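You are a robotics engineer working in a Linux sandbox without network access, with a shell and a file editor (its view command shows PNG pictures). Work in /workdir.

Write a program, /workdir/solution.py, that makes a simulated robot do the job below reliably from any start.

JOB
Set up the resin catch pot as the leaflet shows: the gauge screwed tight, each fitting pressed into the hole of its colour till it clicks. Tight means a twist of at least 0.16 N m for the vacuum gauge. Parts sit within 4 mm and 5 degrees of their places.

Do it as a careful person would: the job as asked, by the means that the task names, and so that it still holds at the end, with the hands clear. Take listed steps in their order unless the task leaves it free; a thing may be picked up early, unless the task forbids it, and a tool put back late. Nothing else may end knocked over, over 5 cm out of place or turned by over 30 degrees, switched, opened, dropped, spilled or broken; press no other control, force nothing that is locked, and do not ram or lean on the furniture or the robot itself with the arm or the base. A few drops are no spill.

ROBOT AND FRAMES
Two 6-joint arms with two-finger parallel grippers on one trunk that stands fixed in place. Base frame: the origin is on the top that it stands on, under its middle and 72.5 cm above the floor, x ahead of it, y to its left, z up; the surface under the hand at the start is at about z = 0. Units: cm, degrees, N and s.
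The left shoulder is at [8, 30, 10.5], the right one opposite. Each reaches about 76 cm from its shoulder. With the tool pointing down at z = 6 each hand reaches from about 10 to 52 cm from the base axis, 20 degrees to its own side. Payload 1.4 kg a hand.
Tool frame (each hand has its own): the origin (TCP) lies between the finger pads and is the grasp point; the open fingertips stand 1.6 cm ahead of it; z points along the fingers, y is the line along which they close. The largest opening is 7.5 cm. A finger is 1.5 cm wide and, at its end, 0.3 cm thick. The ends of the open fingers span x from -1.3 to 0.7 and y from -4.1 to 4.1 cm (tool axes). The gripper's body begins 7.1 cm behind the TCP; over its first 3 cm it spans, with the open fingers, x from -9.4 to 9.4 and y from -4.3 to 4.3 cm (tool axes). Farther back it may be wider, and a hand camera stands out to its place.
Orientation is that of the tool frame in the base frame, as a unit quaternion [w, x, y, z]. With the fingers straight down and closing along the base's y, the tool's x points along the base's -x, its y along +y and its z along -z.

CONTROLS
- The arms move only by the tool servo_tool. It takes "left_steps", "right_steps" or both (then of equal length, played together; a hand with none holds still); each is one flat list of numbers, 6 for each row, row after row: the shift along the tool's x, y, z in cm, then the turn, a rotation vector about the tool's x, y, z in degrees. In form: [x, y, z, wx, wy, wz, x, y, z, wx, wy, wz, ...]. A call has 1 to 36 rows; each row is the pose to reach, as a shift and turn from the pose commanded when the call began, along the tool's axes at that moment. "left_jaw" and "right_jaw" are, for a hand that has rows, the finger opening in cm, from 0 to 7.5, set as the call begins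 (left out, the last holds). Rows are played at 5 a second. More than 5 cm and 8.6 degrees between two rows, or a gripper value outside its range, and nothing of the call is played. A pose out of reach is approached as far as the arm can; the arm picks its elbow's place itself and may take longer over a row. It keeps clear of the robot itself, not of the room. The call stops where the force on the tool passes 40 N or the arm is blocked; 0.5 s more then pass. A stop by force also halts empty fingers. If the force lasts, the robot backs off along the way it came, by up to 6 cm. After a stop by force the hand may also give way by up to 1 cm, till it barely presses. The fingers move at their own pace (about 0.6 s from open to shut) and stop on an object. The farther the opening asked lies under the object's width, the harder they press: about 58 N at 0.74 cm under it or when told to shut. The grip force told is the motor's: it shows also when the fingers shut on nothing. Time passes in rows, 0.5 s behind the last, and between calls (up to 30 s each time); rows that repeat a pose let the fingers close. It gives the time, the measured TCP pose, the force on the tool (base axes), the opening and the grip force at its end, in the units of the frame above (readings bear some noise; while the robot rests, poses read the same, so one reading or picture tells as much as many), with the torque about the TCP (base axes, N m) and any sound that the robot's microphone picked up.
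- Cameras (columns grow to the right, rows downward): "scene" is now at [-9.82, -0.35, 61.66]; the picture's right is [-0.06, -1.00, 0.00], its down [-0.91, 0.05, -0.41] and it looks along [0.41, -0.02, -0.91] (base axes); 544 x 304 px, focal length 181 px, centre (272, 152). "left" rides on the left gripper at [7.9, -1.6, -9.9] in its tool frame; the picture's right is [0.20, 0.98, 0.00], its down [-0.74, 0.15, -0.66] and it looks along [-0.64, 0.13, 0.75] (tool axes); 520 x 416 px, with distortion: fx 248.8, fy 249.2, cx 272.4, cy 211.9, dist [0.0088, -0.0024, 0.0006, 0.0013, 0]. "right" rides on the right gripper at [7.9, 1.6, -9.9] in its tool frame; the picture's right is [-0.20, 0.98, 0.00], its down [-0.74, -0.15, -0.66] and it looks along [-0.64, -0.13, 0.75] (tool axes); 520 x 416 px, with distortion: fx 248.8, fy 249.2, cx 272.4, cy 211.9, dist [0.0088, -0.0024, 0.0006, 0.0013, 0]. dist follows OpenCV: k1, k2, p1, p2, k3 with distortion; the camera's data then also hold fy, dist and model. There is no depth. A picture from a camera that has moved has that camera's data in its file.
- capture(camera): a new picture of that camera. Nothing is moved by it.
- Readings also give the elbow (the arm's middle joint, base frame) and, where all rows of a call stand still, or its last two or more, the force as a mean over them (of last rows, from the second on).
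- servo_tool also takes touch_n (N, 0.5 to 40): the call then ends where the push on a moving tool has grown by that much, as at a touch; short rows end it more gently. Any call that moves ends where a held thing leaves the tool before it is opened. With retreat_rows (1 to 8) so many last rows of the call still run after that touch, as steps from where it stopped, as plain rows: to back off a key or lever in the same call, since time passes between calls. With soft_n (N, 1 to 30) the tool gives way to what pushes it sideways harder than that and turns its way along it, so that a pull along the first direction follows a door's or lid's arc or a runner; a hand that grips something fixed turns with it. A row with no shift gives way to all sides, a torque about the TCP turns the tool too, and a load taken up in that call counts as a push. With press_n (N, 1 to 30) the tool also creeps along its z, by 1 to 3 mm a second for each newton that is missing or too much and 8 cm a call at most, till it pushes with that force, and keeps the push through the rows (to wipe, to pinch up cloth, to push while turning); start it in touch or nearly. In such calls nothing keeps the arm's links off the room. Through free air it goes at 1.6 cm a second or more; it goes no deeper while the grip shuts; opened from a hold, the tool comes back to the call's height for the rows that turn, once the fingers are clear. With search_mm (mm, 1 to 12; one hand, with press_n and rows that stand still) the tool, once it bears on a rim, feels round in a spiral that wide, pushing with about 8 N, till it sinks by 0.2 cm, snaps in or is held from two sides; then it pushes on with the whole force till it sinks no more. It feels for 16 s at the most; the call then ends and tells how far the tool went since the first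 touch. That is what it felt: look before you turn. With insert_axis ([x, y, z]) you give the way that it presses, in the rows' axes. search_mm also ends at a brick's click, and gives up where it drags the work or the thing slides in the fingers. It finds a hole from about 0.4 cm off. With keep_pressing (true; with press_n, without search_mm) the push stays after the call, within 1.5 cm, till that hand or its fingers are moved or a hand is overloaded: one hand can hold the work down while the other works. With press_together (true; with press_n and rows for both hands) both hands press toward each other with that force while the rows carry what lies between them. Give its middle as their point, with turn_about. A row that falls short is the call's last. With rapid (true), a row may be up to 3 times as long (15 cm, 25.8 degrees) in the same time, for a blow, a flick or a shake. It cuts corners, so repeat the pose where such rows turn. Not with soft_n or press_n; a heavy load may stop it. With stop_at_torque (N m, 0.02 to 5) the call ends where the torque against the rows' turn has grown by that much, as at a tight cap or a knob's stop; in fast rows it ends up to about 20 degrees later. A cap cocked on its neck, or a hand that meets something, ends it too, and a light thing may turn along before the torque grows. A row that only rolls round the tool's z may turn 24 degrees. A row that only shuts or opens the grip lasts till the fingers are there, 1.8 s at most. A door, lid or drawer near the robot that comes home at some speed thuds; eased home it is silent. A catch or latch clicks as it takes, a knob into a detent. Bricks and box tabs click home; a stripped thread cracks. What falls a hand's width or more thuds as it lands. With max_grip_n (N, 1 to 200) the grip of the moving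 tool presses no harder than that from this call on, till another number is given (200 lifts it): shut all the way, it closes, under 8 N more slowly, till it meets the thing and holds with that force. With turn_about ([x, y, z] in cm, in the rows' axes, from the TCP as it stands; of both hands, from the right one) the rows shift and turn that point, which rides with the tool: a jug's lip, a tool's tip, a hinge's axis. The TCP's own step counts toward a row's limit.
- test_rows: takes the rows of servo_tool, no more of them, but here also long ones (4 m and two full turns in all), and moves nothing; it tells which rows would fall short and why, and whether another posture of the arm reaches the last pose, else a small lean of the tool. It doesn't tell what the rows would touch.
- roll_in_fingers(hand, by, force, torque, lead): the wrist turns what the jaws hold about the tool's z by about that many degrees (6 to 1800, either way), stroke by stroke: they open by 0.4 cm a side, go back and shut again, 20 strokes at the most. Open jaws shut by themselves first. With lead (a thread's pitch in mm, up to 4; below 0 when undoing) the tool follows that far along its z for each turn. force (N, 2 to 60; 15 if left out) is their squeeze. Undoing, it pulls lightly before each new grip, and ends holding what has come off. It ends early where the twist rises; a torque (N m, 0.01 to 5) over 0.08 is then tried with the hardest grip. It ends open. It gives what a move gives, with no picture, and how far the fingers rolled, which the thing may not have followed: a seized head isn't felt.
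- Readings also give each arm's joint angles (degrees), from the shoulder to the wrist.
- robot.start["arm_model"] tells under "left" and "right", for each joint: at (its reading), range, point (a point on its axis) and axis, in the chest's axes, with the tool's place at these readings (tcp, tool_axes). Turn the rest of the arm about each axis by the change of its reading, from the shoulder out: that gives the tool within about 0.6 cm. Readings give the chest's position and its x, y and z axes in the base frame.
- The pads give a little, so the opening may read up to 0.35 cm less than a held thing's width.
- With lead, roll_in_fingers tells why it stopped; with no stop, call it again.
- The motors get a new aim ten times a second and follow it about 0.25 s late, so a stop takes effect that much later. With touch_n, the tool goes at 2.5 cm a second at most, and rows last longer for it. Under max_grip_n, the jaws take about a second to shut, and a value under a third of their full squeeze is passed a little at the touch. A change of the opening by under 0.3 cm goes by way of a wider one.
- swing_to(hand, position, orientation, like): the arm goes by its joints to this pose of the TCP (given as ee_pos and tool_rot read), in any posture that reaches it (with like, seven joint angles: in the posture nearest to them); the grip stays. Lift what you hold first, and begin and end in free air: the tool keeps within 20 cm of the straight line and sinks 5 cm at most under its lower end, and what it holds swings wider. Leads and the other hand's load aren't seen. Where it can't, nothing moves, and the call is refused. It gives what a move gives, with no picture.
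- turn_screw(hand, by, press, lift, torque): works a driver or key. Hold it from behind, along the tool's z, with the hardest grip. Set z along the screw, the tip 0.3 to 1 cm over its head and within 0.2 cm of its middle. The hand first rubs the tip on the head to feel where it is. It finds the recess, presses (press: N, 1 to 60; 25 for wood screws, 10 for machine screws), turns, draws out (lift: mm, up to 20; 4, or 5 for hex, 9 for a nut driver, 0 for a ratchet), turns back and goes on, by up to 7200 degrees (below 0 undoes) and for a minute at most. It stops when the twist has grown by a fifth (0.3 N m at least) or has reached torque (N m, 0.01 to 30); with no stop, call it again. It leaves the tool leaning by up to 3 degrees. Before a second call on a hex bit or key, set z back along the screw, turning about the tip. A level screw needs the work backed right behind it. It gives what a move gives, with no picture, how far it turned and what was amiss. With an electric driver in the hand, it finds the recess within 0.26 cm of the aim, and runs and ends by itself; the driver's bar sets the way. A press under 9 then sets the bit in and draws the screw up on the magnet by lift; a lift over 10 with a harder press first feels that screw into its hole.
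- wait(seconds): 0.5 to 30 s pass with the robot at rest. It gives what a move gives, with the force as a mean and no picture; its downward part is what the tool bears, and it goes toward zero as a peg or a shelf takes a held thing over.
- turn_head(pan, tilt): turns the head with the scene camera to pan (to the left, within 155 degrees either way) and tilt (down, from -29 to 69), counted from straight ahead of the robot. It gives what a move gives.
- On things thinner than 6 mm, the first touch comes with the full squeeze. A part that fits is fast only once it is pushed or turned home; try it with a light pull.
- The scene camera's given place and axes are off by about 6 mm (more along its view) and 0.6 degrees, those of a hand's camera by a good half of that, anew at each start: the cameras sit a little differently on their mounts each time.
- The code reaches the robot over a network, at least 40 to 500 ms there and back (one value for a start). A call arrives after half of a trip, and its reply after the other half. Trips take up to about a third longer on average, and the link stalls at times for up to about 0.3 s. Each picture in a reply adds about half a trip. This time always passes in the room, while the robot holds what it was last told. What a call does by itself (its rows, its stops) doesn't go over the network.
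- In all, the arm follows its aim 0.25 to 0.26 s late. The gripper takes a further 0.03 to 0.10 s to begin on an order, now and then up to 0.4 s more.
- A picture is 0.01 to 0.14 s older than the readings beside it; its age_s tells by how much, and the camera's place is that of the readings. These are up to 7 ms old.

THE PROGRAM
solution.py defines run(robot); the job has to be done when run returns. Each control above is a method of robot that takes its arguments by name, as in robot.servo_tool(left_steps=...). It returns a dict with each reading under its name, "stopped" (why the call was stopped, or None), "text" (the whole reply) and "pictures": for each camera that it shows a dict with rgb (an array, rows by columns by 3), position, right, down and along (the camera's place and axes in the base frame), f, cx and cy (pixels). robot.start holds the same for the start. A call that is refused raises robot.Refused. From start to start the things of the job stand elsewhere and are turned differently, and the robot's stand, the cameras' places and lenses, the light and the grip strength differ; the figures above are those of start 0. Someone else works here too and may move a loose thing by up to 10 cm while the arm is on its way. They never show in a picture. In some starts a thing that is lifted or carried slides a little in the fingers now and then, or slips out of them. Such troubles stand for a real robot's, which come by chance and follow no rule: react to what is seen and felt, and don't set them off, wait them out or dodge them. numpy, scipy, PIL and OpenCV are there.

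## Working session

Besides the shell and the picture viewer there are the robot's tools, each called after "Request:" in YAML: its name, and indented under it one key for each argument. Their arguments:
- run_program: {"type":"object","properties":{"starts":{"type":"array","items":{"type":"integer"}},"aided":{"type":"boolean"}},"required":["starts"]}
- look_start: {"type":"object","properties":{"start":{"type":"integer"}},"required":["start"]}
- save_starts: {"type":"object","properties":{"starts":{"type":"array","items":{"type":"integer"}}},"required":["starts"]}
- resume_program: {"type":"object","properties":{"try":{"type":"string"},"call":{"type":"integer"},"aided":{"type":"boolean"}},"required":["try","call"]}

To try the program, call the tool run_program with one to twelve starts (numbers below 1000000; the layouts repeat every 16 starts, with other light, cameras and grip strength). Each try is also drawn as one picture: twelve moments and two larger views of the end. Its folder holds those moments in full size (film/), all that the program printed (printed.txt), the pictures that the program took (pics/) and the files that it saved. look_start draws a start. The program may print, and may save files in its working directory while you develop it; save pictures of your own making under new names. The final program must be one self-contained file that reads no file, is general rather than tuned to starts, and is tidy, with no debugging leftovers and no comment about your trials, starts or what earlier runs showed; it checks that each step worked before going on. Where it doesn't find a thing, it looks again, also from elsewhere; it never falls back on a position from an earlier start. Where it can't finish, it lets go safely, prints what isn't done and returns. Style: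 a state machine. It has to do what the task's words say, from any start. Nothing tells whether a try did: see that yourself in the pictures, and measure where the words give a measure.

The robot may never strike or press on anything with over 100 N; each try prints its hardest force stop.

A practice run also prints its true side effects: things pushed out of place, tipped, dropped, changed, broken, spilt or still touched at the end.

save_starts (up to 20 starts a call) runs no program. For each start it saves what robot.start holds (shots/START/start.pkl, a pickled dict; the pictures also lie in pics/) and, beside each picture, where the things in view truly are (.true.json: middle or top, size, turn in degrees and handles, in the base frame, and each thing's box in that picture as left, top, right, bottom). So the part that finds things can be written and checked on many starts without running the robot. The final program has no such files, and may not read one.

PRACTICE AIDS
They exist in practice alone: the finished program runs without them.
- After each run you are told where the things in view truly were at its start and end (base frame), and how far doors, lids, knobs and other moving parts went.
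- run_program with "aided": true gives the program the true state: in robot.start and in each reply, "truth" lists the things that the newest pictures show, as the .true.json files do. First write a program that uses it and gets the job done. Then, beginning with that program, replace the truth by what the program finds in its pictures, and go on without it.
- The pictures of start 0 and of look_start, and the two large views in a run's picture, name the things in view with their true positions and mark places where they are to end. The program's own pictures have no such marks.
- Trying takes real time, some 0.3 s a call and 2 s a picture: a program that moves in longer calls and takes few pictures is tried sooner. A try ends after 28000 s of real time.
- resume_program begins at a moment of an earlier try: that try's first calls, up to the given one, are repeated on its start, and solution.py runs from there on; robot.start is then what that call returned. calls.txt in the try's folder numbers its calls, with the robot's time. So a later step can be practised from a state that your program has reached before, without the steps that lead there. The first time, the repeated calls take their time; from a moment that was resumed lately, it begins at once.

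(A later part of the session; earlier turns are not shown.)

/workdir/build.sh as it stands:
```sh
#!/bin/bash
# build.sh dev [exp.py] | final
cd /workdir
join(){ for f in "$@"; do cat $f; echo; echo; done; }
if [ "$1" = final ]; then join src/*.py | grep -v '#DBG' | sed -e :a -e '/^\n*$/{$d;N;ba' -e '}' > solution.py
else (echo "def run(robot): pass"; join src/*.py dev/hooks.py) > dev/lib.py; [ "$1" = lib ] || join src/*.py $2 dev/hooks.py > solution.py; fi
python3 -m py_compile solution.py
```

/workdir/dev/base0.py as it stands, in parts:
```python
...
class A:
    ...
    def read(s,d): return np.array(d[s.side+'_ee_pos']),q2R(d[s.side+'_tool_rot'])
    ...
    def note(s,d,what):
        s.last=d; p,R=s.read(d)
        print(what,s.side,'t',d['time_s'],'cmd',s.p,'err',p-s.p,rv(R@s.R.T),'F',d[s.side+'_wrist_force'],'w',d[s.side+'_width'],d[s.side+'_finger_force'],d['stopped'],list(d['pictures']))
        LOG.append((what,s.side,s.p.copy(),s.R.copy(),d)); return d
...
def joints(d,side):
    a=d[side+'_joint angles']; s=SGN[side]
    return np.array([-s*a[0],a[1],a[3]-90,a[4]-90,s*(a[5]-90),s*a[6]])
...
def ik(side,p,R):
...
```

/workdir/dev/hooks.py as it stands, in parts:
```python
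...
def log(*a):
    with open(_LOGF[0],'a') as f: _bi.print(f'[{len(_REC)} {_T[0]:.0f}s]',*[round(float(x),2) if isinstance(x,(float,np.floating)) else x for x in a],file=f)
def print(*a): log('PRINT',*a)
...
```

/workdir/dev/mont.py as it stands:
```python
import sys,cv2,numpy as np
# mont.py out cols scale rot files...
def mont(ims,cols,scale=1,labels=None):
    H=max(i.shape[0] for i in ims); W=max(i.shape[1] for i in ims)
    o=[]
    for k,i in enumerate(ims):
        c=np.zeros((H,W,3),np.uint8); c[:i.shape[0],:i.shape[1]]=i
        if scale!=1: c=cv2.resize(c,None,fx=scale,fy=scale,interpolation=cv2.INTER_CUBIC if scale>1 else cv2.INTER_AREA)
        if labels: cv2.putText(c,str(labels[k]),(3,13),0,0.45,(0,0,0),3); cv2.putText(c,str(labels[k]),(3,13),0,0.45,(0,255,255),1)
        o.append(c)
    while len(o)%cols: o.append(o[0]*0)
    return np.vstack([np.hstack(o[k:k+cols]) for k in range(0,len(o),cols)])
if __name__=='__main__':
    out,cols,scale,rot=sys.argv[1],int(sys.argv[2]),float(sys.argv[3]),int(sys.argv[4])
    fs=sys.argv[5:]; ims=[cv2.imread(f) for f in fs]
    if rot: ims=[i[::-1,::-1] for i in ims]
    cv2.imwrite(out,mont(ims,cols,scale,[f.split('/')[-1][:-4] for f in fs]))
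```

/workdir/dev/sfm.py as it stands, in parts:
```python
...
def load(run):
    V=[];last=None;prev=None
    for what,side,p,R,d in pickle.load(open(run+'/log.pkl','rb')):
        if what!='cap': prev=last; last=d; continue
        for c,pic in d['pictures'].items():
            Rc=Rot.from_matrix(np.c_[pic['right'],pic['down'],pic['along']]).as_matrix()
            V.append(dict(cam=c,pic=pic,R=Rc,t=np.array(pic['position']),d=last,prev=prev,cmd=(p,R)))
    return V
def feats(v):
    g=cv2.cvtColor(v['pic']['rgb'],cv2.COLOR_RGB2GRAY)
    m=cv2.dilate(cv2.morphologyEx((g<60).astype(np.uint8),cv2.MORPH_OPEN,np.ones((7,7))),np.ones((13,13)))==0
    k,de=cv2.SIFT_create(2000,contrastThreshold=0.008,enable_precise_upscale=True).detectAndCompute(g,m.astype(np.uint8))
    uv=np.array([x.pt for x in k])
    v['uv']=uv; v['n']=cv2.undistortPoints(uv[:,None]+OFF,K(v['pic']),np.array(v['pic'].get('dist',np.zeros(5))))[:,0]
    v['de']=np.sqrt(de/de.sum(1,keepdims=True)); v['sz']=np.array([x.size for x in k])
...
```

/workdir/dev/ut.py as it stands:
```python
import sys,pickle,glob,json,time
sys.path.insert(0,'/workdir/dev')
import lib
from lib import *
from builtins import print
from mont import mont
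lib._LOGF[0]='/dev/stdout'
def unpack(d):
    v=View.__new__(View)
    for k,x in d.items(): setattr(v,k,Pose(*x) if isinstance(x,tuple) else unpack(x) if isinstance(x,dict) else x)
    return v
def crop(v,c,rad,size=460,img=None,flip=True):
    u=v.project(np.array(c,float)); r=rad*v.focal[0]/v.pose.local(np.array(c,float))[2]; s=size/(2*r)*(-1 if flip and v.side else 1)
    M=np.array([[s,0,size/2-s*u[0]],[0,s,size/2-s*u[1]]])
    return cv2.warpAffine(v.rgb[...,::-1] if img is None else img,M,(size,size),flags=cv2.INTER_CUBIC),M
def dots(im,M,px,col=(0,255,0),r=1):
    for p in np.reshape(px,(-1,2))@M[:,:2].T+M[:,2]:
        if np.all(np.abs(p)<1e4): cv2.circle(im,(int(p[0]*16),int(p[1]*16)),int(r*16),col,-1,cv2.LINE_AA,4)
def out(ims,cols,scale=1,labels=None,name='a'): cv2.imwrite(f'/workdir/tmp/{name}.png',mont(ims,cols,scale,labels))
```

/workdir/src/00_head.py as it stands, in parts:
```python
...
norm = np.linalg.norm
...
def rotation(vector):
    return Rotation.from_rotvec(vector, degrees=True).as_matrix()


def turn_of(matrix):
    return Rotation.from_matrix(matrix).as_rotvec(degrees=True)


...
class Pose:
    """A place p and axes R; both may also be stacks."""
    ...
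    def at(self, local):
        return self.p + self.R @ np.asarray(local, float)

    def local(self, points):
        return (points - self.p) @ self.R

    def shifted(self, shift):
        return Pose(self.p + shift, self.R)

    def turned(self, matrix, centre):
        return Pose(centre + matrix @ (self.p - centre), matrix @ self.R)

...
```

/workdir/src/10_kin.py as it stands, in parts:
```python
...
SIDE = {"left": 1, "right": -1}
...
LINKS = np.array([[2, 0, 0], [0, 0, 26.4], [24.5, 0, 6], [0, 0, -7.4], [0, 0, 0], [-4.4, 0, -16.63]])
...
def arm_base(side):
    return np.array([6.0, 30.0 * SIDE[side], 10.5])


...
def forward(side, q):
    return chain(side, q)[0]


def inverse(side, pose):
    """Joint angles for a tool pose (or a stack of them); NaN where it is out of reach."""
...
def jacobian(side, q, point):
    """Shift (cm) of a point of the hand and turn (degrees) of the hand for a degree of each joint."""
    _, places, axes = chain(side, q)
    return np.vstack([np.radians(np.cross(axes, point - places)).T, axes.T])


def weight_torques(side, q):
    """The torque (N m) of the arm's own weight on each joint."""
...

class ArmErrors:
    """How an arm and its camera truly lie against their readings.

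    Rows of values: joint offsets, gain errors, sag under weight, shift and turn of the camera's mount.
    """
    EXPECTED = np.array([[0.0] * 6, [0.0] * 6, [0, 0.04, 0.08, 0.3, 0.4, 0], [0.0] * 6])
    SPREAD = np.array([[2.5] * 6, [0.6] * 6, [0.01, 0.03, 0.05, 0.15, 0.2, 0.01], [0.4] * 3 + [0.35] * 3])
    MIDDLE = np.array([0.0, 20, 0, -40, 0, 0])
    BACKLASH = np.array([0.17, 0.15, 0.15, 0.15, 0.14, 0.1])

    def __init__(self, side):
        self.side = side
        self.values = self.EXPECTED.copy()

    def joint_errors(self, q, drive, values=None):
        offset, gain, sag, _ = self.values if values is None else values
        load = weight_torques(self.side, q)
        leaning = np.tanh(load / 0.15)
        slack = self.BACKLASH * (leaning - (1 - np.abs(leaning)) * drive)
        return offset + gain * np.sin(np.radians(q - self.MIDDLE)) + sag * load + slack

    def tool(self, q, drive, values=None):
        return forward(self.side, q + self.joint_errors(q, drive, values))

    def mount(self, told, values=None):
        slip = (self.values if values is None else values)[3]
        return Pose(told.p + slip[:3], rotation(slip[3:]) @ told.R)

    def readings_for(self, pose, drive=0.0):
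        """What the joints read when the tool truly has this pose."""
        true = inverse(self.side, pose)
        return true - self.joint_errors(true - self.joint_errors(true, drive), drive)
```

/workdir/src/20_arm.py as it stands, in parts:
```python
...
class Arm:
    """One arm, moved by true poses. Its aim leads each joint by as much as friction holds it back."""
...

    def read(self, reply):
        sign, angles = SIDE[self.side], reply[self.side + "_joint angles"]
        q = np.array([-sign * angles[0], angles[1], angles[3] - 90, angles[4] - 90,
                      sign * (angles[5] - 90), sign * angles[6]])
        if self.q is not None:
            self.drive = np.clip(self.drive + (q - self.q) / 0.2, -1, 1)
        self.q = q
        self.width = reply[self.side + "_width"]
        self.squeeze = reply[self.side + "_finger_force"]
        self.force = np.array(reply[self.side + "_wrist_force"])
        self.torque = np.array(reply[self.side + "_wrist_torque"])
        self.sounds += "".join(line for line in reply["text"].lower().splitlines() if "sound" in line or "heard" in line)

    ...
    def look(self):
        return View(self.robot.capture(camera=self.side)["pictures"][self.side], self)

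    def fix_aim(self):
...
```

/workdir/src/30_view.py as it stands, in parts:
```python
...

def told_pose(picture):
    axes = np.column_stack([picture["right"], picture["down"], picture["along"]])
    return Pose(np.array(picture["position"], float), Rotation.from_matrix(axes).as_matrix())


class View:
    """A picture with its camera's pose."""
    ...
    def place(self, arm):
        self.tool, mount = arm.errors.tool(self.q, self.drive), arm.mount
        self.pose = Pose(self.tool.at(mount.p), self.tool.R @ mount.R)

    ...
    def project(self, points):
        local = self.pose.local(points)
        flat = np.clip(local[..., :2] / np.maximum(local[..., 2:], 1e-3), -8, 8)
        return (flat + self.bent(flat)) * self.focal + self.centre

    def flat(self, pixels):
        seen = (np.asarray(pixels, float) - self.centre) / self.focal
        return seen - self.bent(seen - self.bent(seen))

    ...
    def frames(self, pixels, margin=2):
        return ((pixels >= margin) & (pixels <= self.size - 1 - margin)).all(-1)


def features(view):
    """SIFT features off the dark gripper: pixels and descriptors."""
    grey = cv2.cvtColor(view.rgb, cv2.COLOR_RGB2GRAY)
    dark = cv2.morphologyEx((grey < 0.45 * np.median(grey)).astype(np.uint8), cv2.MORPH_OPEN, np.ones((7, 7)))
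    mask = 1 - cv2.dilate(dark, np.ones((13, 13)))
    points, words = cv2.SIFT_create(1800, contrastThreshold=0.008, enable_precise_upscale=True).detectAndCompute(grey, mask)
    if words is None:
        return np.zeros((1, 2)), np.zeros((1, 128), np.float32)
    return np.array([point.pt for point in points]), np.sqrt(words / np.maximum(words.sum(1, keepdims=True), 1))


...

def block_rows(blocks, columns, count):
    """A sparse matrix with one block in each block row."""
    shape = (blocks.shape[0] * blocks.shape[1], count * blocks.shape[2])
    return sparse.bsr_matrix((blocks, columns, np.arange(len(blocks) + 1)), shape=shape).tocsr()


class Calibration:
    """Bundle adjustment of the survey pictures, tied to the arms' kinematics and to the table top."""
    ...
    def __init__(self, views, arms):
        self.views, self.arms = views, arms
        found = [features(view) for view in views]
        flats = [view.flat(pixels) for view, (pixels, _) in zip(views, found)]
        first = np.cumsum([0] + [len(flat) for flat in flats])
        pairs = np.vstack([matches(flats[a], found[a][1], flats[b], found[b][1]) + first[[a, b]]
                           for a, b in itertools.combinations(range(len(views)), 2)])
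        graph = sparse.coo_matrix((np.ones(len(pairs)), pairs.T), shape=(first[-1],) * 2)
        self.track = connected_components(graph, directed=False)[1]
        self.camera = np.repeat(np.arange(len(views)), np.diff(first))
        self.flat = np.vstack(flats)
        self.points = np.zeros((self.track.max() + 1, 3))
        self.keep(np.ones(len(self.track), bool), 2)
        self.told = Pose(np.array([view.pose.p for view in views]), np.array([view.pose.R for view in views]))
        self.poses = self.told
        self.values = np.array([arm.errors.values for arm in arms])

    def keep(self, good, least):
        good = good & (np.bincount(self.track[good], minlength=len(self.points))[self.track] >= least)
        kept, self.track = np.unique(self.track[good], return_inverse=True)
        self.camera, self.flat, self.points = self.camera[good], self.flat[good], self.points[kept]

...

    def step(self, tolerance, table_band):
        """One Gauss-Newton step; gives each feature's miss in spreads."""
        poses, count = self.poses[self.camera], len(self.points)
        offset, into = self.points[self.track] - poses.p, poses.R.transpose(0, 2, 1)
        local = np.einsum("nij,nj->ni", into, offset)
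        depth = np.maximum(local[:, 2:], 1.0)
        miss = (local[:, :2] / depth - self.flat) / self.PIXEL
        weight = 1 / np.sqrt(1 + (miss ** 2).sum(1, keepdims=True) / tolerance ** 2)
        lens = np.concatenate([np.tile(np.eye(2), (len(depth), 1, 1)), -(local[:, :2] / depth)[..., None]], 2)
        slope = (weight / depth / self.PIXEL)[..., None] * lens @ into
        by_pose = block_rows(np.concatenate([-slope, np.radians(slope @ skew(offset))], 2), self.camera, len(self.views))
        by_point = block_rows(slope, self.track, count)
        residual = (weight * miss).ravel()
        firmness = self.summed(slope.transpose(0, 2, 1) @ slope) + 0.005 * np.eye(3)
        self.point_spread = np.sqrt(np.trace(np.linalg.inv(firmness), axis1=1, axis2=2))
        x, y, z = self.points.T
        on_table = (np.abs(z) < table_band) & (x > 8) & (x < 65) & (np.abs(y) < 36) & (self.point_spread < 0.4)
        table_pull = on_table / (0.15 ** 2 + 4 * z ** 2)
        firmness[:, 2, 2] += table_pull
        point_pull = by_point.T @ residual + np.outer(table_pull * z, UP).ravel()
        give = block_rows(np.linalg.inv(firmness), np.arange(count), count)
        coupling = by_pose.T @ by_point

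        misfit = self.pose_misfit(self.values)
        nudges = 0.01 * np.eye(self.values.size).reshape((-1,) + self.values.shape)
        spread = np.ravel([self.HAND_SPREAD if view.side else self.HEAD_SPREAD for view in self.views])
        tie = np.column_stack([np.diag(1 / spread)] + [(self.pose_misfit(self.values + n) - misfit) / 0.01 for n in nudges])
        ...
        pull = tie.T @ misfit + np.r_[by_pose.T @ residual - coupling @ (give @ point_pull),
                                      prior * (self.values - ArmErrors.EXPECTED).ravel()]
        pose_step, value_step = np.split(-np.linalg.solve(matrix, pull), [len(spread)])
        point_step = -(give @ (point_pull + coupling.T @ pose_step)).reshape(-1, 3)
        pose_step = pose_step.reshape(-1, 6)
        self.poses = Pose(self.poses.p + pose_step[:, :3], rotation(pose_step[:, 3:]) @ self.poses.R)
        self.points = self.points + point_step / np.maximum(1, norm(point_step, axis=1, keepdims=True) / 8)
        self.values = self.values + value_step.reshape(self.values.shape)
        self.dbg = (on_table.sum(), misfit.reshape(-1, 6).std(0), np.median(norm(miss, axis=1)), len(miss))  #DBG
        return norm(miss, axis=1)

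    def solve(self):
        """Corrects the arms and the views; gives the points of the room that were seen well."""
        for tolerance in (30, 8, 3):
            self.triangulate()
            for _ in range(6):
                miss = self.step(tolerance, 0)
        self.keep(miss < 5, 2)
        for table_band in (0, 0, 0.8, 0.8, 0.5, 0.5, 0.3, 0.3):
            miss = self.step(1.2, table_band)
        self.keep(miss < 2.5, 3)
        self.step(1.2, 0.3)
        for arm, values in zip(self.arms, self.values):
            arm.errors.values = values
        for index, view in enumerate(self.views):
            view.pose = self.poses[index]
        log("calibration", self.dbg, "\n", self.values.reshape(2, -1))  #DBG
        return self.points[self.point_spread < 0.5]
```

View /workdir/tmp/a.png

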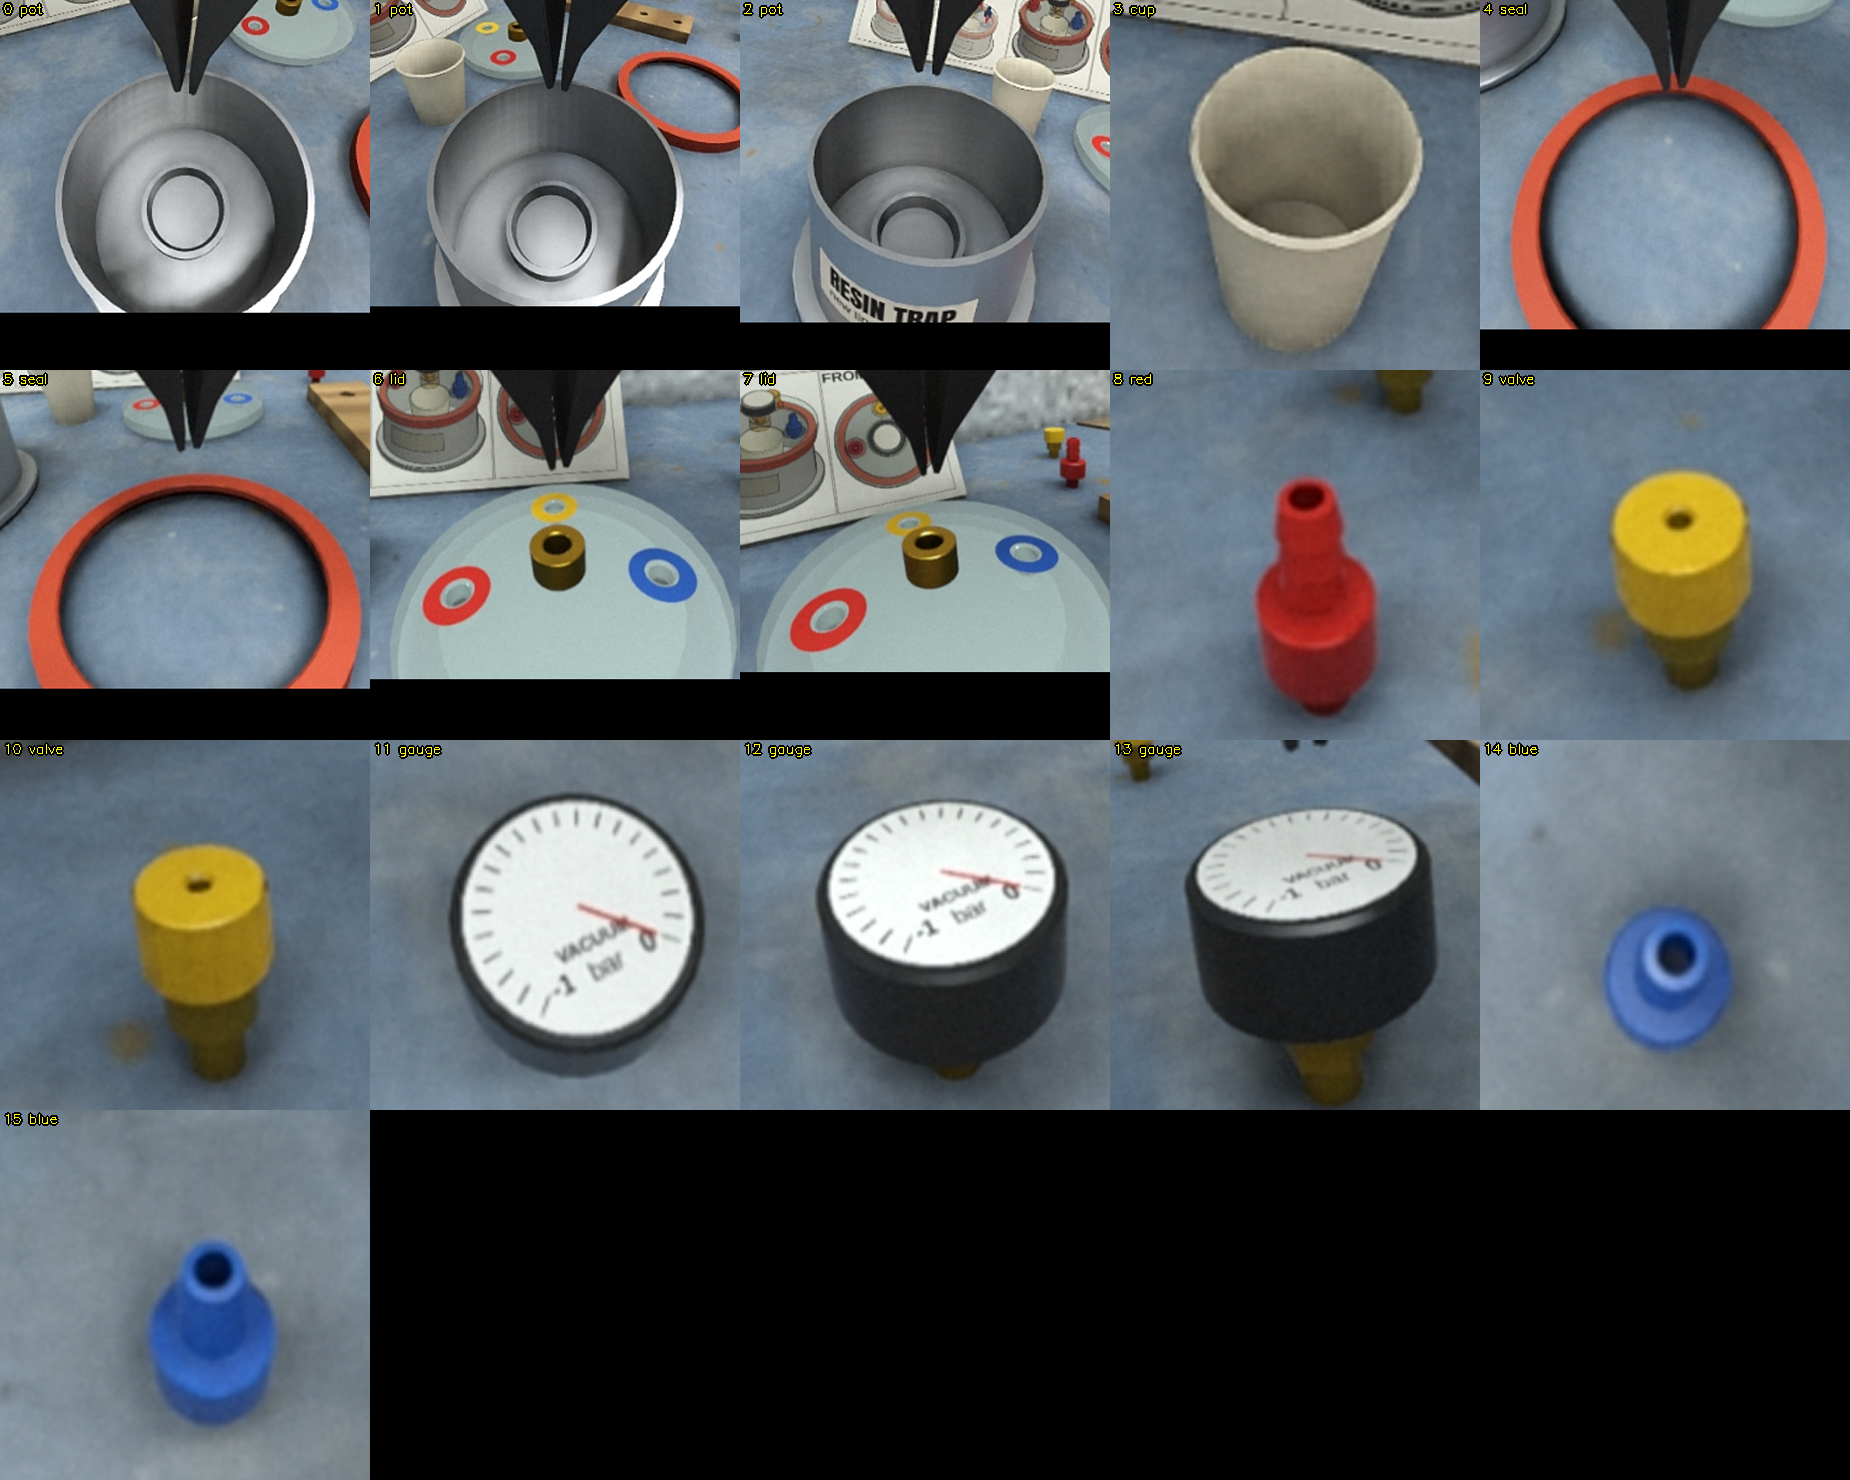

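View /workdir/tmp/b.png

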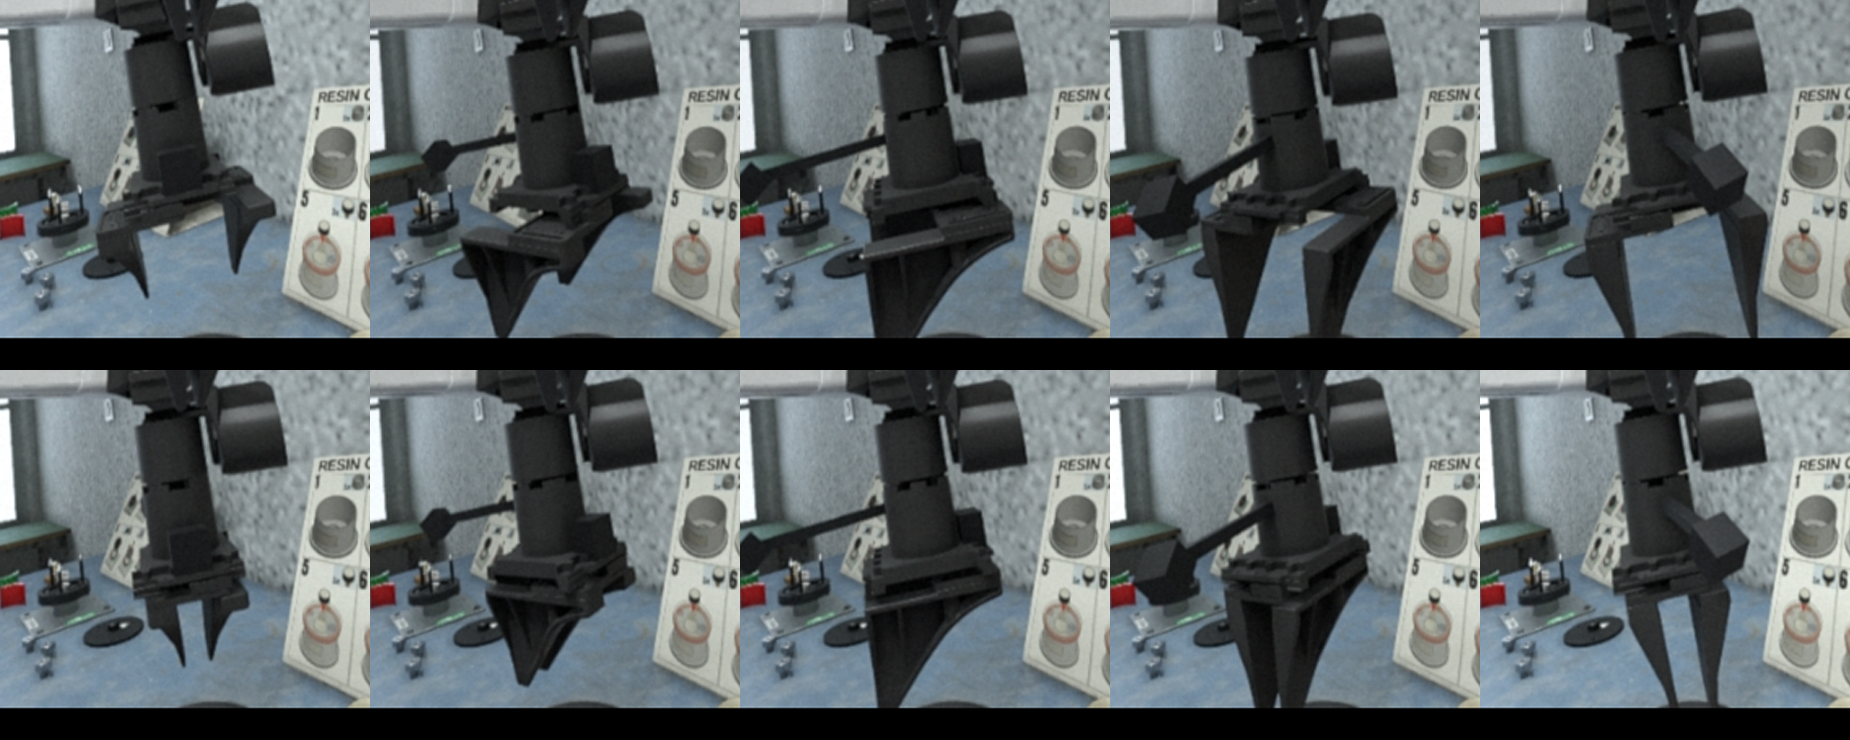

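```bash
cd /workdir/dev; cat > t2.py <<'E'
import sfm,sys
from sfm import *
# free SfM with a quota of table features, then anchor on the table plane
src=open('sfm.py').read()
src=src.replace("""k,de=cv2.SIFT_create(2000,contrastThreshold=0.008,enable_precise_upscale=True).detectAndCompute(g,m.astype(np.uint8))""",
"""S=cv2.SIFT_create(0,contrastThreshold=0.004,enable_precise_upscale=True); k=sorted(S.detect(g,m.astype(np.uint8)),key=lambda x:-x.response*x.size**.5)
    b=cv2.blur(v['pic']['rgb'].astype(np.float32),(9,9)); bl=lambda x:(lambda c:c[2]>1.12*c[0])(b[int(x.pt[1]),int(x.pt[0])])
    k=[x for x in k if bl(x)][:600]+[x for x in k if not bl(x)][:1000]; k,de=S.compute(g,k)""")
exec(src)
E
python3 t2.py ../runs/004_start0 | tail -3 | head -1; python3 t2.py ../runs/004_start16 | tail -3 | head -1
cat > fit2.py <<'E'
import sys,pickle
import base0 as B
from ut import *
from scipy.optimize import least_squares
L0=LINKS.copy()
for run in sys.argv[1:]:
    V,X=pickle.load(open(run+'/sfm.pkl','rb'))
    T=X[(abs(X[:,2])<4)&(X[:,0]<50)&(abs(X[:,1])<35)]
    pl=least_squares(lambda a:T[:,2]-a[0]*T[:,0]-a[1]*T[:,1]-a[2],[0,0,0],loss='cauchy',f_scale=.1); print(np.histogram(pl.fun,np.arange(-1,1.01,.1))[0]); T=T[abs(pl.fun)<.2]; print('plane',pl.x,len(T))
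    D={}
    for s in SIDE:
        h=[v for v in V if v['cam']==s]; q=np.array([B.joints(v['d'],s) for v in h]); LINKS[:]=L0; t=forward(s,q)
        m=Pose(np.median([t[i].local(v['t']) for i,v in enumerate(h)],0),Rotation.from_matrix([t.R[i].T@v['R'] for i,v in enumerate(h)]).mean().as_matrix())
        dr=np.clip((np.array([B.ik(s,*v['cmd']) for v in h])-q)/[.3,.8,.6,1,.6,.6],-1,1)
        D[s]=q,dr,m,np.array([v['ts'] for v in h]),np.array([v['Rs'] for v in h])
    def res(x,spr,raw=False):
        S=rotation(x[3:6]); sc=1+x[6]/100; o=[]; A=x[7:].reshape(2,6,6)*spr
        for s,a in zip(SIDE,A):
            q,dr,m,ts,Rs=D[s]; e=ArmErrors(s); val=e.EXPECTED+a[:4]; LINKS[:]=L0; LINKS[[0,1,2,3,5,5],[0,2,0,2,0,2]]+=a[5]
            t=e.tool(q,dr,val); mm=e.mount(m,val); Bm=rotation(a[4,3:]); p=(t.at(mm.p)-arm_base(s))@Bm.T+arm_base(s)+a[4,:3]; R=Bm@t.R@mm.R
            o.append(np.c_[sc*ts@S.T+x[:3]-p,turn_of(S@Rs@R.transpose(0,2,1))])
        o=np.vstack(o)
        if raw: return o,A
        return np.r_[(o*[20,20,20,10,10,10]).ravel(),x[7:],(sc*T@S.T+x[:3])[:,2]*5,x[:7]*.01]
    z=np.zeros((2,6))
    for name,extra,gain in (('plain',z,1),('base',[[.5]*3+[.5,.5,0],z[0]],0),('links',[z[0],[.3,.3,.3,.3,0,0]],0),('base+gain',[[.5]*3+[.5,.5,0],z[0]],1),('all',[[.5]*3+[.5,.5,0],[.3,.3,.3,.3,0,0]],1)):
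        spr=np.vstack([ArmErrors.SPREAD,extra]); spr[1]*=gain*2
        r=least_squares(res,np.zeros(79),args=(spr,),method='lm',max_nfev=500); o,A=res(r.x,spr,True)
        print(name,'cost %.0f'%r.cost,o.std(0))
        for a in A: print('   off',a[0],'gain',a[1],'mnt',a[3,:3],'base',a[4,:5],'link',a[5,:4])
E
python3 fit2.py ../runs/004_start0 ../runs/004_start16
```

```text
3828 23961 [0.32 0.69 2.72]
4448 26916 [0.27 0.58 2.25]
[ 0  0  0  0  0  0  3  7  9 70 43 13  5  2  1  2  3  6  0  1]
plane [-0.02  0.    0.88] 135
plain cost 558 [0.06 0.06 0.08 0.15 0.13 0.26]
   off [-0.48  0.47 -1.64 -0.02  0.44 -2.86] gain [-0.1  -0.21  0.54  0.12  0.66  0.28] mnt [ 0.26  0.09 -0.35] base [0. 0. 0. 0. 0.] link [0. 0. 0. 0.]
   off [ 0.19  0.73 -2.21  1.48 -0.26  3.88] gain [-0.48  0.1   0.33  0.24  0.12  0.33] mnt [0.01 0.23 0.65] base [0. 0. 0. 0. 0.] link [0. 0. 0. 0.]
base cost 439 [0.05 0.05 0.04 0.1  0.11 0.3 ]
   off [-0.12  0.41 -0.28 -0.63  0.21 -2.92] gain [0. 0. 0. 0. 0. 0.] mnt [ 0.23  0.12 -0.31] base [-0.01 -0.32 -0.06 -0.07 -1.19] link [0. 0. 0. 0.]
   off [-0.13  0.09 -0.45  0.66 -0.32  4.01] gain [0. 0. 0. 0. 0. 0.] mnt [0.02 0.22 0.58] base [ 0.01  0.32 -0.06  0.07 -0.52] link [0. 0. 0. 0.]
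links cost 553 [0.05 0.06 0.06 0.15 0.12 0.29]
   off [-0.31  0.02 -0.76 -0.2   0.46 -3.04] gain [0. 0. 0. 0. 0. 0.] mnt [ 0.37  0.08 -0.25] base [0. 0. 0. 0. 0.] link [0.26 0.28 0.21 0.02]
   off [-0.32  0.09 -1.18  1.49 -0.26  3.98] gain [0. 0. 0. 0. 0. 0.] mnt [0.14 0.23 0.69] base [0. 0. 0. 0. 0.] link [0.05 0.19 0.34 0.02]
base+gain cost 355 [0.05 0.05 0.04 0.09 0.1  0.26]
   off [-0.31  0.12 -0.1  -0.4   0.19 -2.91] gain [-0.26 -0.3  -0.16 -0.28  0.16  0.25] mnt [ 0.16  0.13 -0.33] base [-0.01 -0.34 -0.21 -0.04 -1.18] link [0. 0. 0. 0.]
   off [ 0.15 -0.15 -0.4   0.5  -0.34  3.99] gain [-0.36 -0.23 -0.31  0.1   0.37  0.29] mnt [-0.06  0.21  0.53] base [ 0.01  0.34 -0.16  0.01 -0.47] link [0. 0. 0. 0.]
all cost 355 [0.05 0.05 0.04 0.09 0.1  0.26]
   off [-0.31  0.13 -0.09 -0.47  0.19 -2.91] gain [-0.26 -0.26 -0.1  -0.22  0.16  0.25] mnt [ 0.14  0.13 -0.34] base [-0.01 -0.38 -0.2  -0.04 -1.18] link [ 0.04 -0.07 -0.09  0.01]
   off [ 0.15 -0.12 -0.43  0.51 -0.34  3.99] gain [-0.36 -0.08 -0.17  0.16  0.38  0.29] mnt [-0.08  0.2   0.52] base [ 0.01  0.38 -0.15  0.01 -0.46] link [ 0.03 -0.11 -0.06  0.03]
[  0   0   0   0   0   0   2   8  38 225 190  32   8   8   1   2   1   3   5   2]
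plane [-0.02  0.01  0.63] 485
plain cost 740 [0.07 0.06 0.09 0.21 0.16 0.24]
   off [-0.55  0.37 -1.76  0.    0.53 -3.11] gain [-0.11 -0.31  0.69  0.25  0.81  0.36] mnt [-0.04  0.42 -0.02] base [0. 0. 0. 0. 0.] link [0. 0. 0. 0.]
   off [ 0.14  0.67 -2.29  1.39 -0.38  3.8 ] gain [-0.49  0.15  0.4   0.39  0.23  0.33] mnt [ 0.71  0.25 -0.81] base [0. 0. 0. 0. 0.] link [0. 0. 0. 0.]
base cost 495 [0.06 0.05 0.04 0.12 0.12 0.3 ]
   off [-0.13  0.45 -0.24 -0.54  0.07 -3.1 ] gain [0. 0. 0. 0. 0. 0.] mnt [-0.07  0.46  0.03] base [-0.01 -0.32 -0.09 -0.07 -1.4 ] link [0. 0. 0. 0.]
   off [-0.14  0.06 -0.34  0.68 -0.29  3.86] gain [0. 0. 0. 0. 0. 0.] mnt [ 0.72  0.23 -0.85] base [ 0.01  0.32 -0.05  0.06 -0.6 ] link [0. 0. 0. 0.]
links cost 748 [0.07 0.06 0.07 0.22 0.14 0.29]
   off [-0.34 -0.08 -0.79 -0.1   0.53 -3.29] gain [0. 0. 0. 0. 0. 0.] mnt [0.08 0.42 0.06] base [0. 0. 0. 0. 0.] link [ 0.23  0.34  0.29 -0.07]
   off [-0.37 -0.05 -1.17  1.52 -0.37  3.9 ] gain [0. 0. 0. 0. 0. 0.] mnt [ 0.86  0.26 -0.77] base [0. 0. 0. 0. 0.] link [ 0.04  0.22  0.4  -0.02]
base+gain cost 382 [0.06 0.04 0.03 0.12 0.12 0.24]
   off [-0.38  0.19 -0.08 -0.38  0.05 -3.08] gain [-0.34 -0.3  -0.06 -0.18  0.07  0.33] mnt [-0.14  0.47  0.01] base [-0.01 -0.32 -0.19 -0.05 -1.42] link [0. 0. 0. 0.]
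   off [ 0.18 -0.05 -0.32  0.4  -0.31  3.84] gain [-0.43 -0.12 -0.25  0.26  0.25  0.28] mnt [ 0.64  0.22 -0.9 ] base [ 0.01  0.32 -0.11  0.04 -0.58] link [0. 0. 0. 0.]
all cost 381 [0.06 0.04 0.03 0.12 0.12 0.24]
   off [-0.38  0.22 -0.06 -0.38  0.04 -3.08] gain [-0.34 -0.21 -0.03 -0.19  0.08  0.33] mnt [-0.17  0.47 -0.03] base [-0.01 -0.41 -0.19 -0.05 -1.42] link [-0.04 -0.1  -0.05 -0.03]
   off [ 0.19 -0.01 -0.35  0.42 -0.3   3.84] gain [-0.43  0.06 -0.09  0.32  0.25  0.28] mnt [ 0.61  0.22 -0.91] base [ 0.01  0.41 -0.11  0.03 -0.58] link [ 0.   -0.16 -0.06  0.04]
```

```bash
cd /workdir/dev; python3 - <<'E'
s=open('fit2.py').read()
s=s.replace("        dr=np.clip(","        Rt=np.array([v['R'] for v in h])@m.R.T; q0=q; q=inverse(s,Pose(np.array([v['t'] for v in h])-Rt@m.p,Rt)); print('dq',(q-q0).std(0))\n        dr=np.clip(")
s=s.replace("('links',[z[0],[.3,.3,.3,.3,0,0]],0),","('tilt',[[0]*3+[.5,.5,0],z[0]],0),").replace("('plain',z,1),","").replace(",('all',[[.5]*3+[.5,.5,0],[.3,.3,.3,.3,0,0]],1)","").replace(",'link',a[5,:4]","").replace("print(np.histogram(pl.fun,np.arange(-1,1.01,.1))[0]);","")
open('fit2.py','w').write(s)
E
python3 fit2.py ../runs/004_start16; for r in ../runs/005*; do python3 t2.py $r >/dev/null; python3 fit2.py $r | grep -E -A2 "^base |^tilt" | grep -v "^--" | sed 's/gain \[[^]]*\]//'; done
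```

```text
plane [-0.02  0.01  0.63] 485
dq [0.14 0.07 0.08 0.11 0.16 0.27]
dq [0.08 0.06 0.07 0.1  0.17 0.21]
base cost 108 [0.03 0.03 0.03 0.06 0.05 0.07]
   off [-0.14  0.4  -0.31 -0.43  0.02 -3.05] gain [0. 0. 0. 0. 0. 0.] mnt [-0.01  0.49  0.01] base [-0.01 -0.34 -0.08  0.05 -1.29]
   off [-0.1  -0.05 -0.62  0.64 -0.29  3.9 ] gain [0. 0. 0. 0. 0. 0.] mnt [ 0.71  0.22 -0.97] base [ 0.01  0.34 -0.14 -0.06 -0.47]
tilt cost 203 [0.06 0.05 0.06 0.07 0.07 0.08]
   off [-0.32  0.9  -1.3  -0.19 -0.08 -2.8 ] gain [0. 0. 0. 0. 0. 0.] mnt [0.02 0.46 0.06] base [ 0.   0.   0.   0.2 -1.4]
   off [ 0.04  0.31 -1.39  0.82 -0.19  3.76] gain [0. 0. 0. 0. 0. 0.] mnt [ 0.75  0.22 -0.85] base [ 0.    0.    0.   -0.2  -0.57]
base+gain cost 104 [0.03 0.02 0.03 0.06 0.05 0.07]
   off [-0.22  0.26 -0.23 -0.29  0.01 -3.05] gain [-0.11 -0.2  -0.09 -0.18 -0.1  -0.  ] mnt [-0.02  0.49  0.  ] base [-0.01 -0.36 -0.14  0.04 -1.3 ]
   off [-0.01 -0.12 -0.59  0.68 -0.29  3.9 ] gain [-0.13 -0.14 -0.12 -0.01 -0.09 -0.03] mnt [ 0.7   0.22 -0.97] base [ 0.01  0.36 -0.19 -0.04 -0.5 ]
base cost 328 [0.1  0.07 0.16 0.17 0.24 0.13]
   off [ 2.51 -2.1   2.8   3.34 -1.29  1.51]  mnt [-0.43 -0.01 -0.58] base [ 0.16 -0.1   0.25  0.13 -0.2 ]
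   off [ 1.72 -0.31  0.71 -0.94 -0.83 -2.45]  mnt [0.42 0.12 0.18] base [-0.16  0.1  -0.13 -0.17 -0.69]
tilt cost 333 [0.09 0.07 0.17 0.17 0.24 0.12]
   off [ 2.74 -1.94  2.19  3.71 -1.33  1.64]  mnt [-0.42 -0.   -0.6 ] base [ 0.    0.    0.    0.08 -0.27]
   off [ 2.11 -0.22  0.61 -0.97 -0.8  -2.5 ]  mnt [0.44 0.11 0.21] base [ 0.    0.    0.   -0.35 -0.78]
base cost 117 [0.05 0.04 0.09 0.07 0.12 0.08]
   off [-0.53 -0.45  0.28 -0.41  2.49  1.17]  mnt [-0.06  0.31  0.23] base [-0.02 -0.11  0.65  0.93  1.01]
   off [ 0.05  0.23 -0.16 -0.35  0.87  1.32]  mnt [ 0.62  0.35 -0.75] base [ 0.02  0.11 -0.62  0.95  0.56]
tilt cost 129 [0.06 0.04 0.09 0.06 0.12 0.08]
   off [-0.63 -0.26 -0.54  0.17  2.45  1.29]  mnt [-0.05  0.32  0.18] base [0.   0.   0.   0.35 1.39]
   off [ 0.11  0.27  0.23 -0.79  0.89  1.26]  mnt [ 0.65  0.34 -0.68] base [0.   0.   0.   0.26 0.92]
base cost 105 [0.05 0.04 0.04 0.09 0.06 0.07]
   off [-0.78 -0.43 -0.67 -3.58  1.17 -3.14]  mnt [-0.17  0.54  0.12] base [-0.09 -0.12  0.97  2.72 -0.17]
   off [-1.58 -0.2   0.44 -3.18  2.85  1.09]  mnt [ 0.89 -0.23 -0.26] base [ 0.09  0.12 -1.85  2.3  -0.65]
tilt cost 176 [0.08 0.07 0.04 0.1  0.07 0.06]
   off [-0.91 -0.18 -2.44 -2.04  1.13 -3.02]  mnt [-0.18  0.54 -0.03] base [0.   0.   0.   1.64 0.56]
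   off [-1.54 -0.35  2.04 -4.62  2.84  1.03]  mnt [ 0.95 -0.26 -0.06] base [0.   0.   0.   1.16 0.07]
```

```bash
cd /workdir; python3 - <<'E'
s=open('src/10_kin.py').read()
i=s.index('class ArmErrors')
s=s[:i]+'''class ArmErrors:
    """How an arm and its camera truly lie against their readings.

    Rows of values: joint offsets, sag under weight, shift and turn of the arm's foot and of the camera's mount.
    """
    EXPECTED = np.array([[0.0] * 6, [0, 0.04, 0.08, 0.3, 0.4, 0], [0.0] * 6, [0.0] * 6])
    SPREAD = np.array([[1.5] * 3 + [2.5] * 3, [0.01, 0.03, 0.05, 0.15, 0.2, 0.01],
                       [0.3, 0.3, 0.3, 1.0, 1.0, 0.01], [0.4] * 3 + [0.35] * 3])
    BACKLASH = np.array([0.17, 0.15, 0.15, 0.15, 0.14, 0.1])

    def __init__(self, side):
        self.side = side
        self.values = self.EXPECTED.copy()

    def joint_errors(self, q, drive, values):
        load = weight_torques(self.side, q)
        leaning = np.tanh(load / 0.15)
        return values[0] + values[1] * load + self.BACKLASH * (leaning - (1 - np.abs(leaning)) * drive)

    def tool(self, q, drive, values=None):
        """The true tool pose at readings q; drive is the way that each joint last turned."""
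        values = self.values if values is None else values
        pose = forward(self.side, q + self.joint_errors(q, drive, values))
        return pose.turned(rotation(values[2, 3:]), arm_base(self.side)).shifted(values[2, :3])

    def mount(self, told, values=None):
        slip = (self.values if values is None else values)[3]
        return Pose(told.p + slip[:3], rotation(slip[3:]) @ told.R)

    def readings_for(self, pose, drive=0.0):
        """What the joints read when the tool truly has this pose."""
        foot = self.values[2]
        true = inverse(self.side, pose.shifted(-foot[:3]).turned(rotation(-foot[3:]), arm_base(self.side)))
        return true - self.joint_errors(true - self.joint_errors(true, drive, self.values), drive, self.values)
'''
open('src/10_kin.py','w').write(s)
s=open('src/00_head.py').read()
s=s.replace("return Pose(centre + matrix @ (self.p - centre), matrix @ self.R)","return Pose(centre + (self.p - centre) @ matrix.T, matrix @ self.R)")
open('src/00_head.py','w').write(s)
s=open('src/20_arm.py').read()
s=s.replace('''        return View(self.robot.capture(camera=self.side)["pictures"][self.side], self)
''','''        """Takes a picture; the camera's place in it is also the freshest reading of the joints."""
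        picture = self.robot.capture(camera=self.side)["pictures"][self.side]
        camera = told_pose(picture)
        axes = camera.R @ self.told_mount.R.T
        self.note(inverse(self.side, Pose(camera.p - axes @ self.told_mount.p, axes)))
        return View(picture, self)
''')
s=s.replace('''        if self.q is not None:
            self.drive = np.clip(self.drive + (q - self.q) / 0.2, -1, 1)
        self.q = q
''','''        place = forward(self.side, q).p
        self.note(q + np.linalg.pinv(jacobian(self.side, q, place)[:3]) @ (reply[self.side + "_ee_pos"] - place))
''')
s=s.replace('''    def read(self, reply):
''','''    def note(self, q):
        if self.q is not None:
            q = np.where(np.isnan(q), self.q, q)
            self.drive = np.clip(self.drive + (q - self.q) / 0.2, -1, 1)
        self.q = q

    def read(self, reply):
''')
open('src/20_arm.py','w').write(s)
s=open('src/30_view.py').read()
i=s.index('def features'); j=s.index('def block_rows')
s=s[:i]+'''def table_grid(step, height=0.0):
    """Points of the work area at a height, rows along x and columns along y."""
    x, y = np.meshgrid(np.arange(*AREA[0], step), np.arange(*AREA[1], step), indexing="ij")
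    return np.stack([x, y, np.full_like(x, height)], -1)


def sample(image, pixels):
    """Values of an image at a two-dimensional array of pixels."""
    return cv2.remap(image, pixels.astype(np.float32), None, cv2.INTER_LINEAR, borderMode=cv2.BORDER_REPLICATE)


def features(view, table):
    """SIFT features off the dark gripper, as ideal image coordinates and descriptors.

    The faint pattern of the table is searched in a bird's-eye view, where it looks alike from all sides.
    """
    grey = cv2.cvtColor(view.rgb, cv2.COLOR_RGB2GRAY)
    dark = cv2.morphologyEx((grey < 0.45 * np.median(grey)).astype(np.uint8), cv2.MORPH_OPEN, np.ones((7, 7)))
    mask = 1 - cv2.dilate(dark, np.ones((13, 13)))
    if table:
        grid = table_grid(0.16)
        source = view.project(grid)
        mask = sample(mask, source) * view.frames(source, 8) * (norm(grid - view.pose.p, axis=-1) < 2.6 * view.pose.p[2])
        shade = np.log(sample(cv2.GaussianBlur(grey.astype(np.float32), (0, 0), 0.7), source) + 10)
        grey = (128 + 127 * np.tanh(8 * (shade - cv2.GaussianBlur(shade, (0, 0), 10)))).astype(np.uint8)
    sift = cv2.SIFT_create(1500, contrastThreshold=0.008, enable_precise_upscale=True)
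    points = sift.detect(grey, mask)
    if table:
        points = list({point.pt: cv2.KeyPoint(*point.pt, point.size, 0) for point in points}.values())
    points, words = sift.compute(grey, points)
    if len(points) < 2:
        return np.zeros((2, 2)), np.zeros((2, 128), np.float32)
    pixels = np.array([point.pt for point in points])
    return view.flat(sample(source, pixels[None])[0] if table else pixels), np.sqrt(words / (words.sum(1, keepdims=True) + 1))


def matches(flat_a, words_a, flat_b, words_b, table):
    """Index pairs of features that two pictures share."""
    likeness = words_a @ words_b.T
    a, b = np.arange(len(words_a)), likeness.argmax(1)
    best, mutual = likeness[a, b], likeness[a, b] >= likeness.max(0)[b]
    likeness[a, b] = 0
    distinct = 1 - best < (0.7 if table else 0.56) * (1 - likeness.max(1))
    good = mutual & distinct & (norm(flat_a - flat_b[b], axis=1) > 0.012)
    a, b = a[good], b[good]
    least = 8 if table else 16
    if len(a) >= least:
        _, agree = (cv2.findHomography(flat_a[a], flat_b[b], cv2.RANSAC, 0.005) if table else
                    cv2.findEssentialMat(flat_a[a], flat_b[b], np.eye(3), cv2.USAC_MAGSAC, 0.999, 0.004))
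        if agree is not None and agree.sum() >= least:
            return np.column_stack([a, b])[agree[:, 0] > 0]
    return np.zeros((0, 2), int)


'''+s[j:]
s=s.replace('def told_pose','AREA = ((2.0, 72.0), (-54.0, 48.0))      # where on the table things are looked for: x and y\n\n\ndef told_pose')
i=s.index('        found = [features'); j=s.index('        self.keep(np.ones')
s=s[:i]+'''        cameras, flats, kinds, pairs = [], [], [], []
        for table in (False, True):
            found = [features(view, table) for view in views]
            first = len(kinds) + np.cumsum([0] + [len(flat) for flat, _ in found])
            pairs += [matches(*found[a], *found[b], table) + first[[a, b]]
                      for a, b in itertools.combinations(range(len(views)), 2)]
            cameras.append(np.repeat(np.arange(len(views)), np.diff(first)))
            flats += [flat for flat, _ in found]
            kinds += [table] * len(cameras[-1])
        pairs = np.vstack(pairs)
        graph = sparse.coo_matrix((np.ones(len(pairs)), pairs.T), shape=(len(kinds),) * 2)
        self.track = connected_components(graph, directed=False)[1]
        self.camera, self.flat = np.concatenate(cameras), np.vstack(flats)
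        self.points = np.zeros((self.track.max() + 1, 3))
        self.on_table = np.bincount(self.track, kinds) > 0
'''+s[j:]
s=s.replace("self.camera, self.flat, self.points = self.camera[good], self.flat[good], self.points[kept]","self.camera, self.flat = self.camera[good], self.flat[good]\n        self.points, self.on_table = self.points[kept], self.on_table[kept]")
i=s.index('        x, y, z = self.points.T'); j=s.index('        firmness[:, 2, 2]')
s=s[:i]+'''        z = self.points[:, 2]
        table_pull = self.on_table / ((0.06 * tolerance) ** 2 + z ** 2)
'''+s[j:]
s=s.replace("def step(self, tolerance, table_band)","def step(self, tolerance)").replace("self.step(tolerance, 0)","self.step(tolerance)").replace("for table_band in (0, 0, 0.8, 0.8, 0.5, 0.5, 0.3, 0.3):\n            miss = self.step(1.2, table_band)","for _ in range(8):\n            miss = self.step(1.2)").replace("self.step(1.2, 0.3)","self.step(1.2)")
s=s.replace("self.dbg = (on_table.sum(), misfit.reshape(-1, 6).std(0), np.median(norm(miss, axis=1)), len(miss))","self.dbg = (int(self.on_table.sum()), np.percentile(z[self.on_table], [10, 50, 90]), misfit.reshape(-1, 6).std(0), int(np.bincount(self.camera, minlength=len(self.views)).min()), len(miss))")
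open('src/30_view.py','w').write(s)
E
./build.sh lib; cd dev; cat >> ut.py <<'E'
class Fake:
    def __init__(s,start): s.start=start
    def capture(s,camera): return s.nxt
def replay_views(run):
    "all captures of a run as Views (uncalibrated arms)"
    import os
    if os.path.exists(run+'/rec.pkl'): start,rec=pickle.load(open(run+'/rec.pkl','rb')); rec=[r[2] for r in rec]
    else:
        rec=[r[4] for r in pickle.load(open(run+'/log.pkl','rb'))]; start=pickle.load(open('/workdir/shots/'+run.split('start')[-1]+'/start.pkl','rb'))
    f=Fake(start); arms={s:Arm(f,s) for s in SIDE}; V=[]
    for d in rec:
        if isinstance(d,str): continue
        if 'time_s' in d: [a.read(d) for a in arms.values()]
        for c in d['pictures']:
            f.nxt=d; V.append(View(d['pictures'][c]) if c=='scene' else arms[c].look())
    return list(arms.values()),V
E
cat > t.py <<'E'
from ut import *
for run in sys.argv[1:]:
    arms,V=replay_views(run); t=time.time(); c=Calibration(V[:25],arms); t1=time.time(); P=c.solve(); print(run,t1-t,time.time()-t1)
    for v in V[25:]:
        if v.side: v.place(arms[v.side=='right'])
    pickle.dump((arms,V,P),open(run+'/cal.pkl','wb'))
E
```

```text
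(no output)
```

Request:
save_starts:
  starts: [16,1002,5007]

```text
shots/16: start.pkl, pics/000_scene.true.json, pics/000_right.true.json, pics/000_left.true.json
shots/1002: start.pkl, pics/000_scene.true.json, pics/000_right.true.json, pics/000_left.true.json
shots/5007: start.pkl, pics/000_scene.true.json, pics/000_right.true.json, pics/000_left.true.json
```

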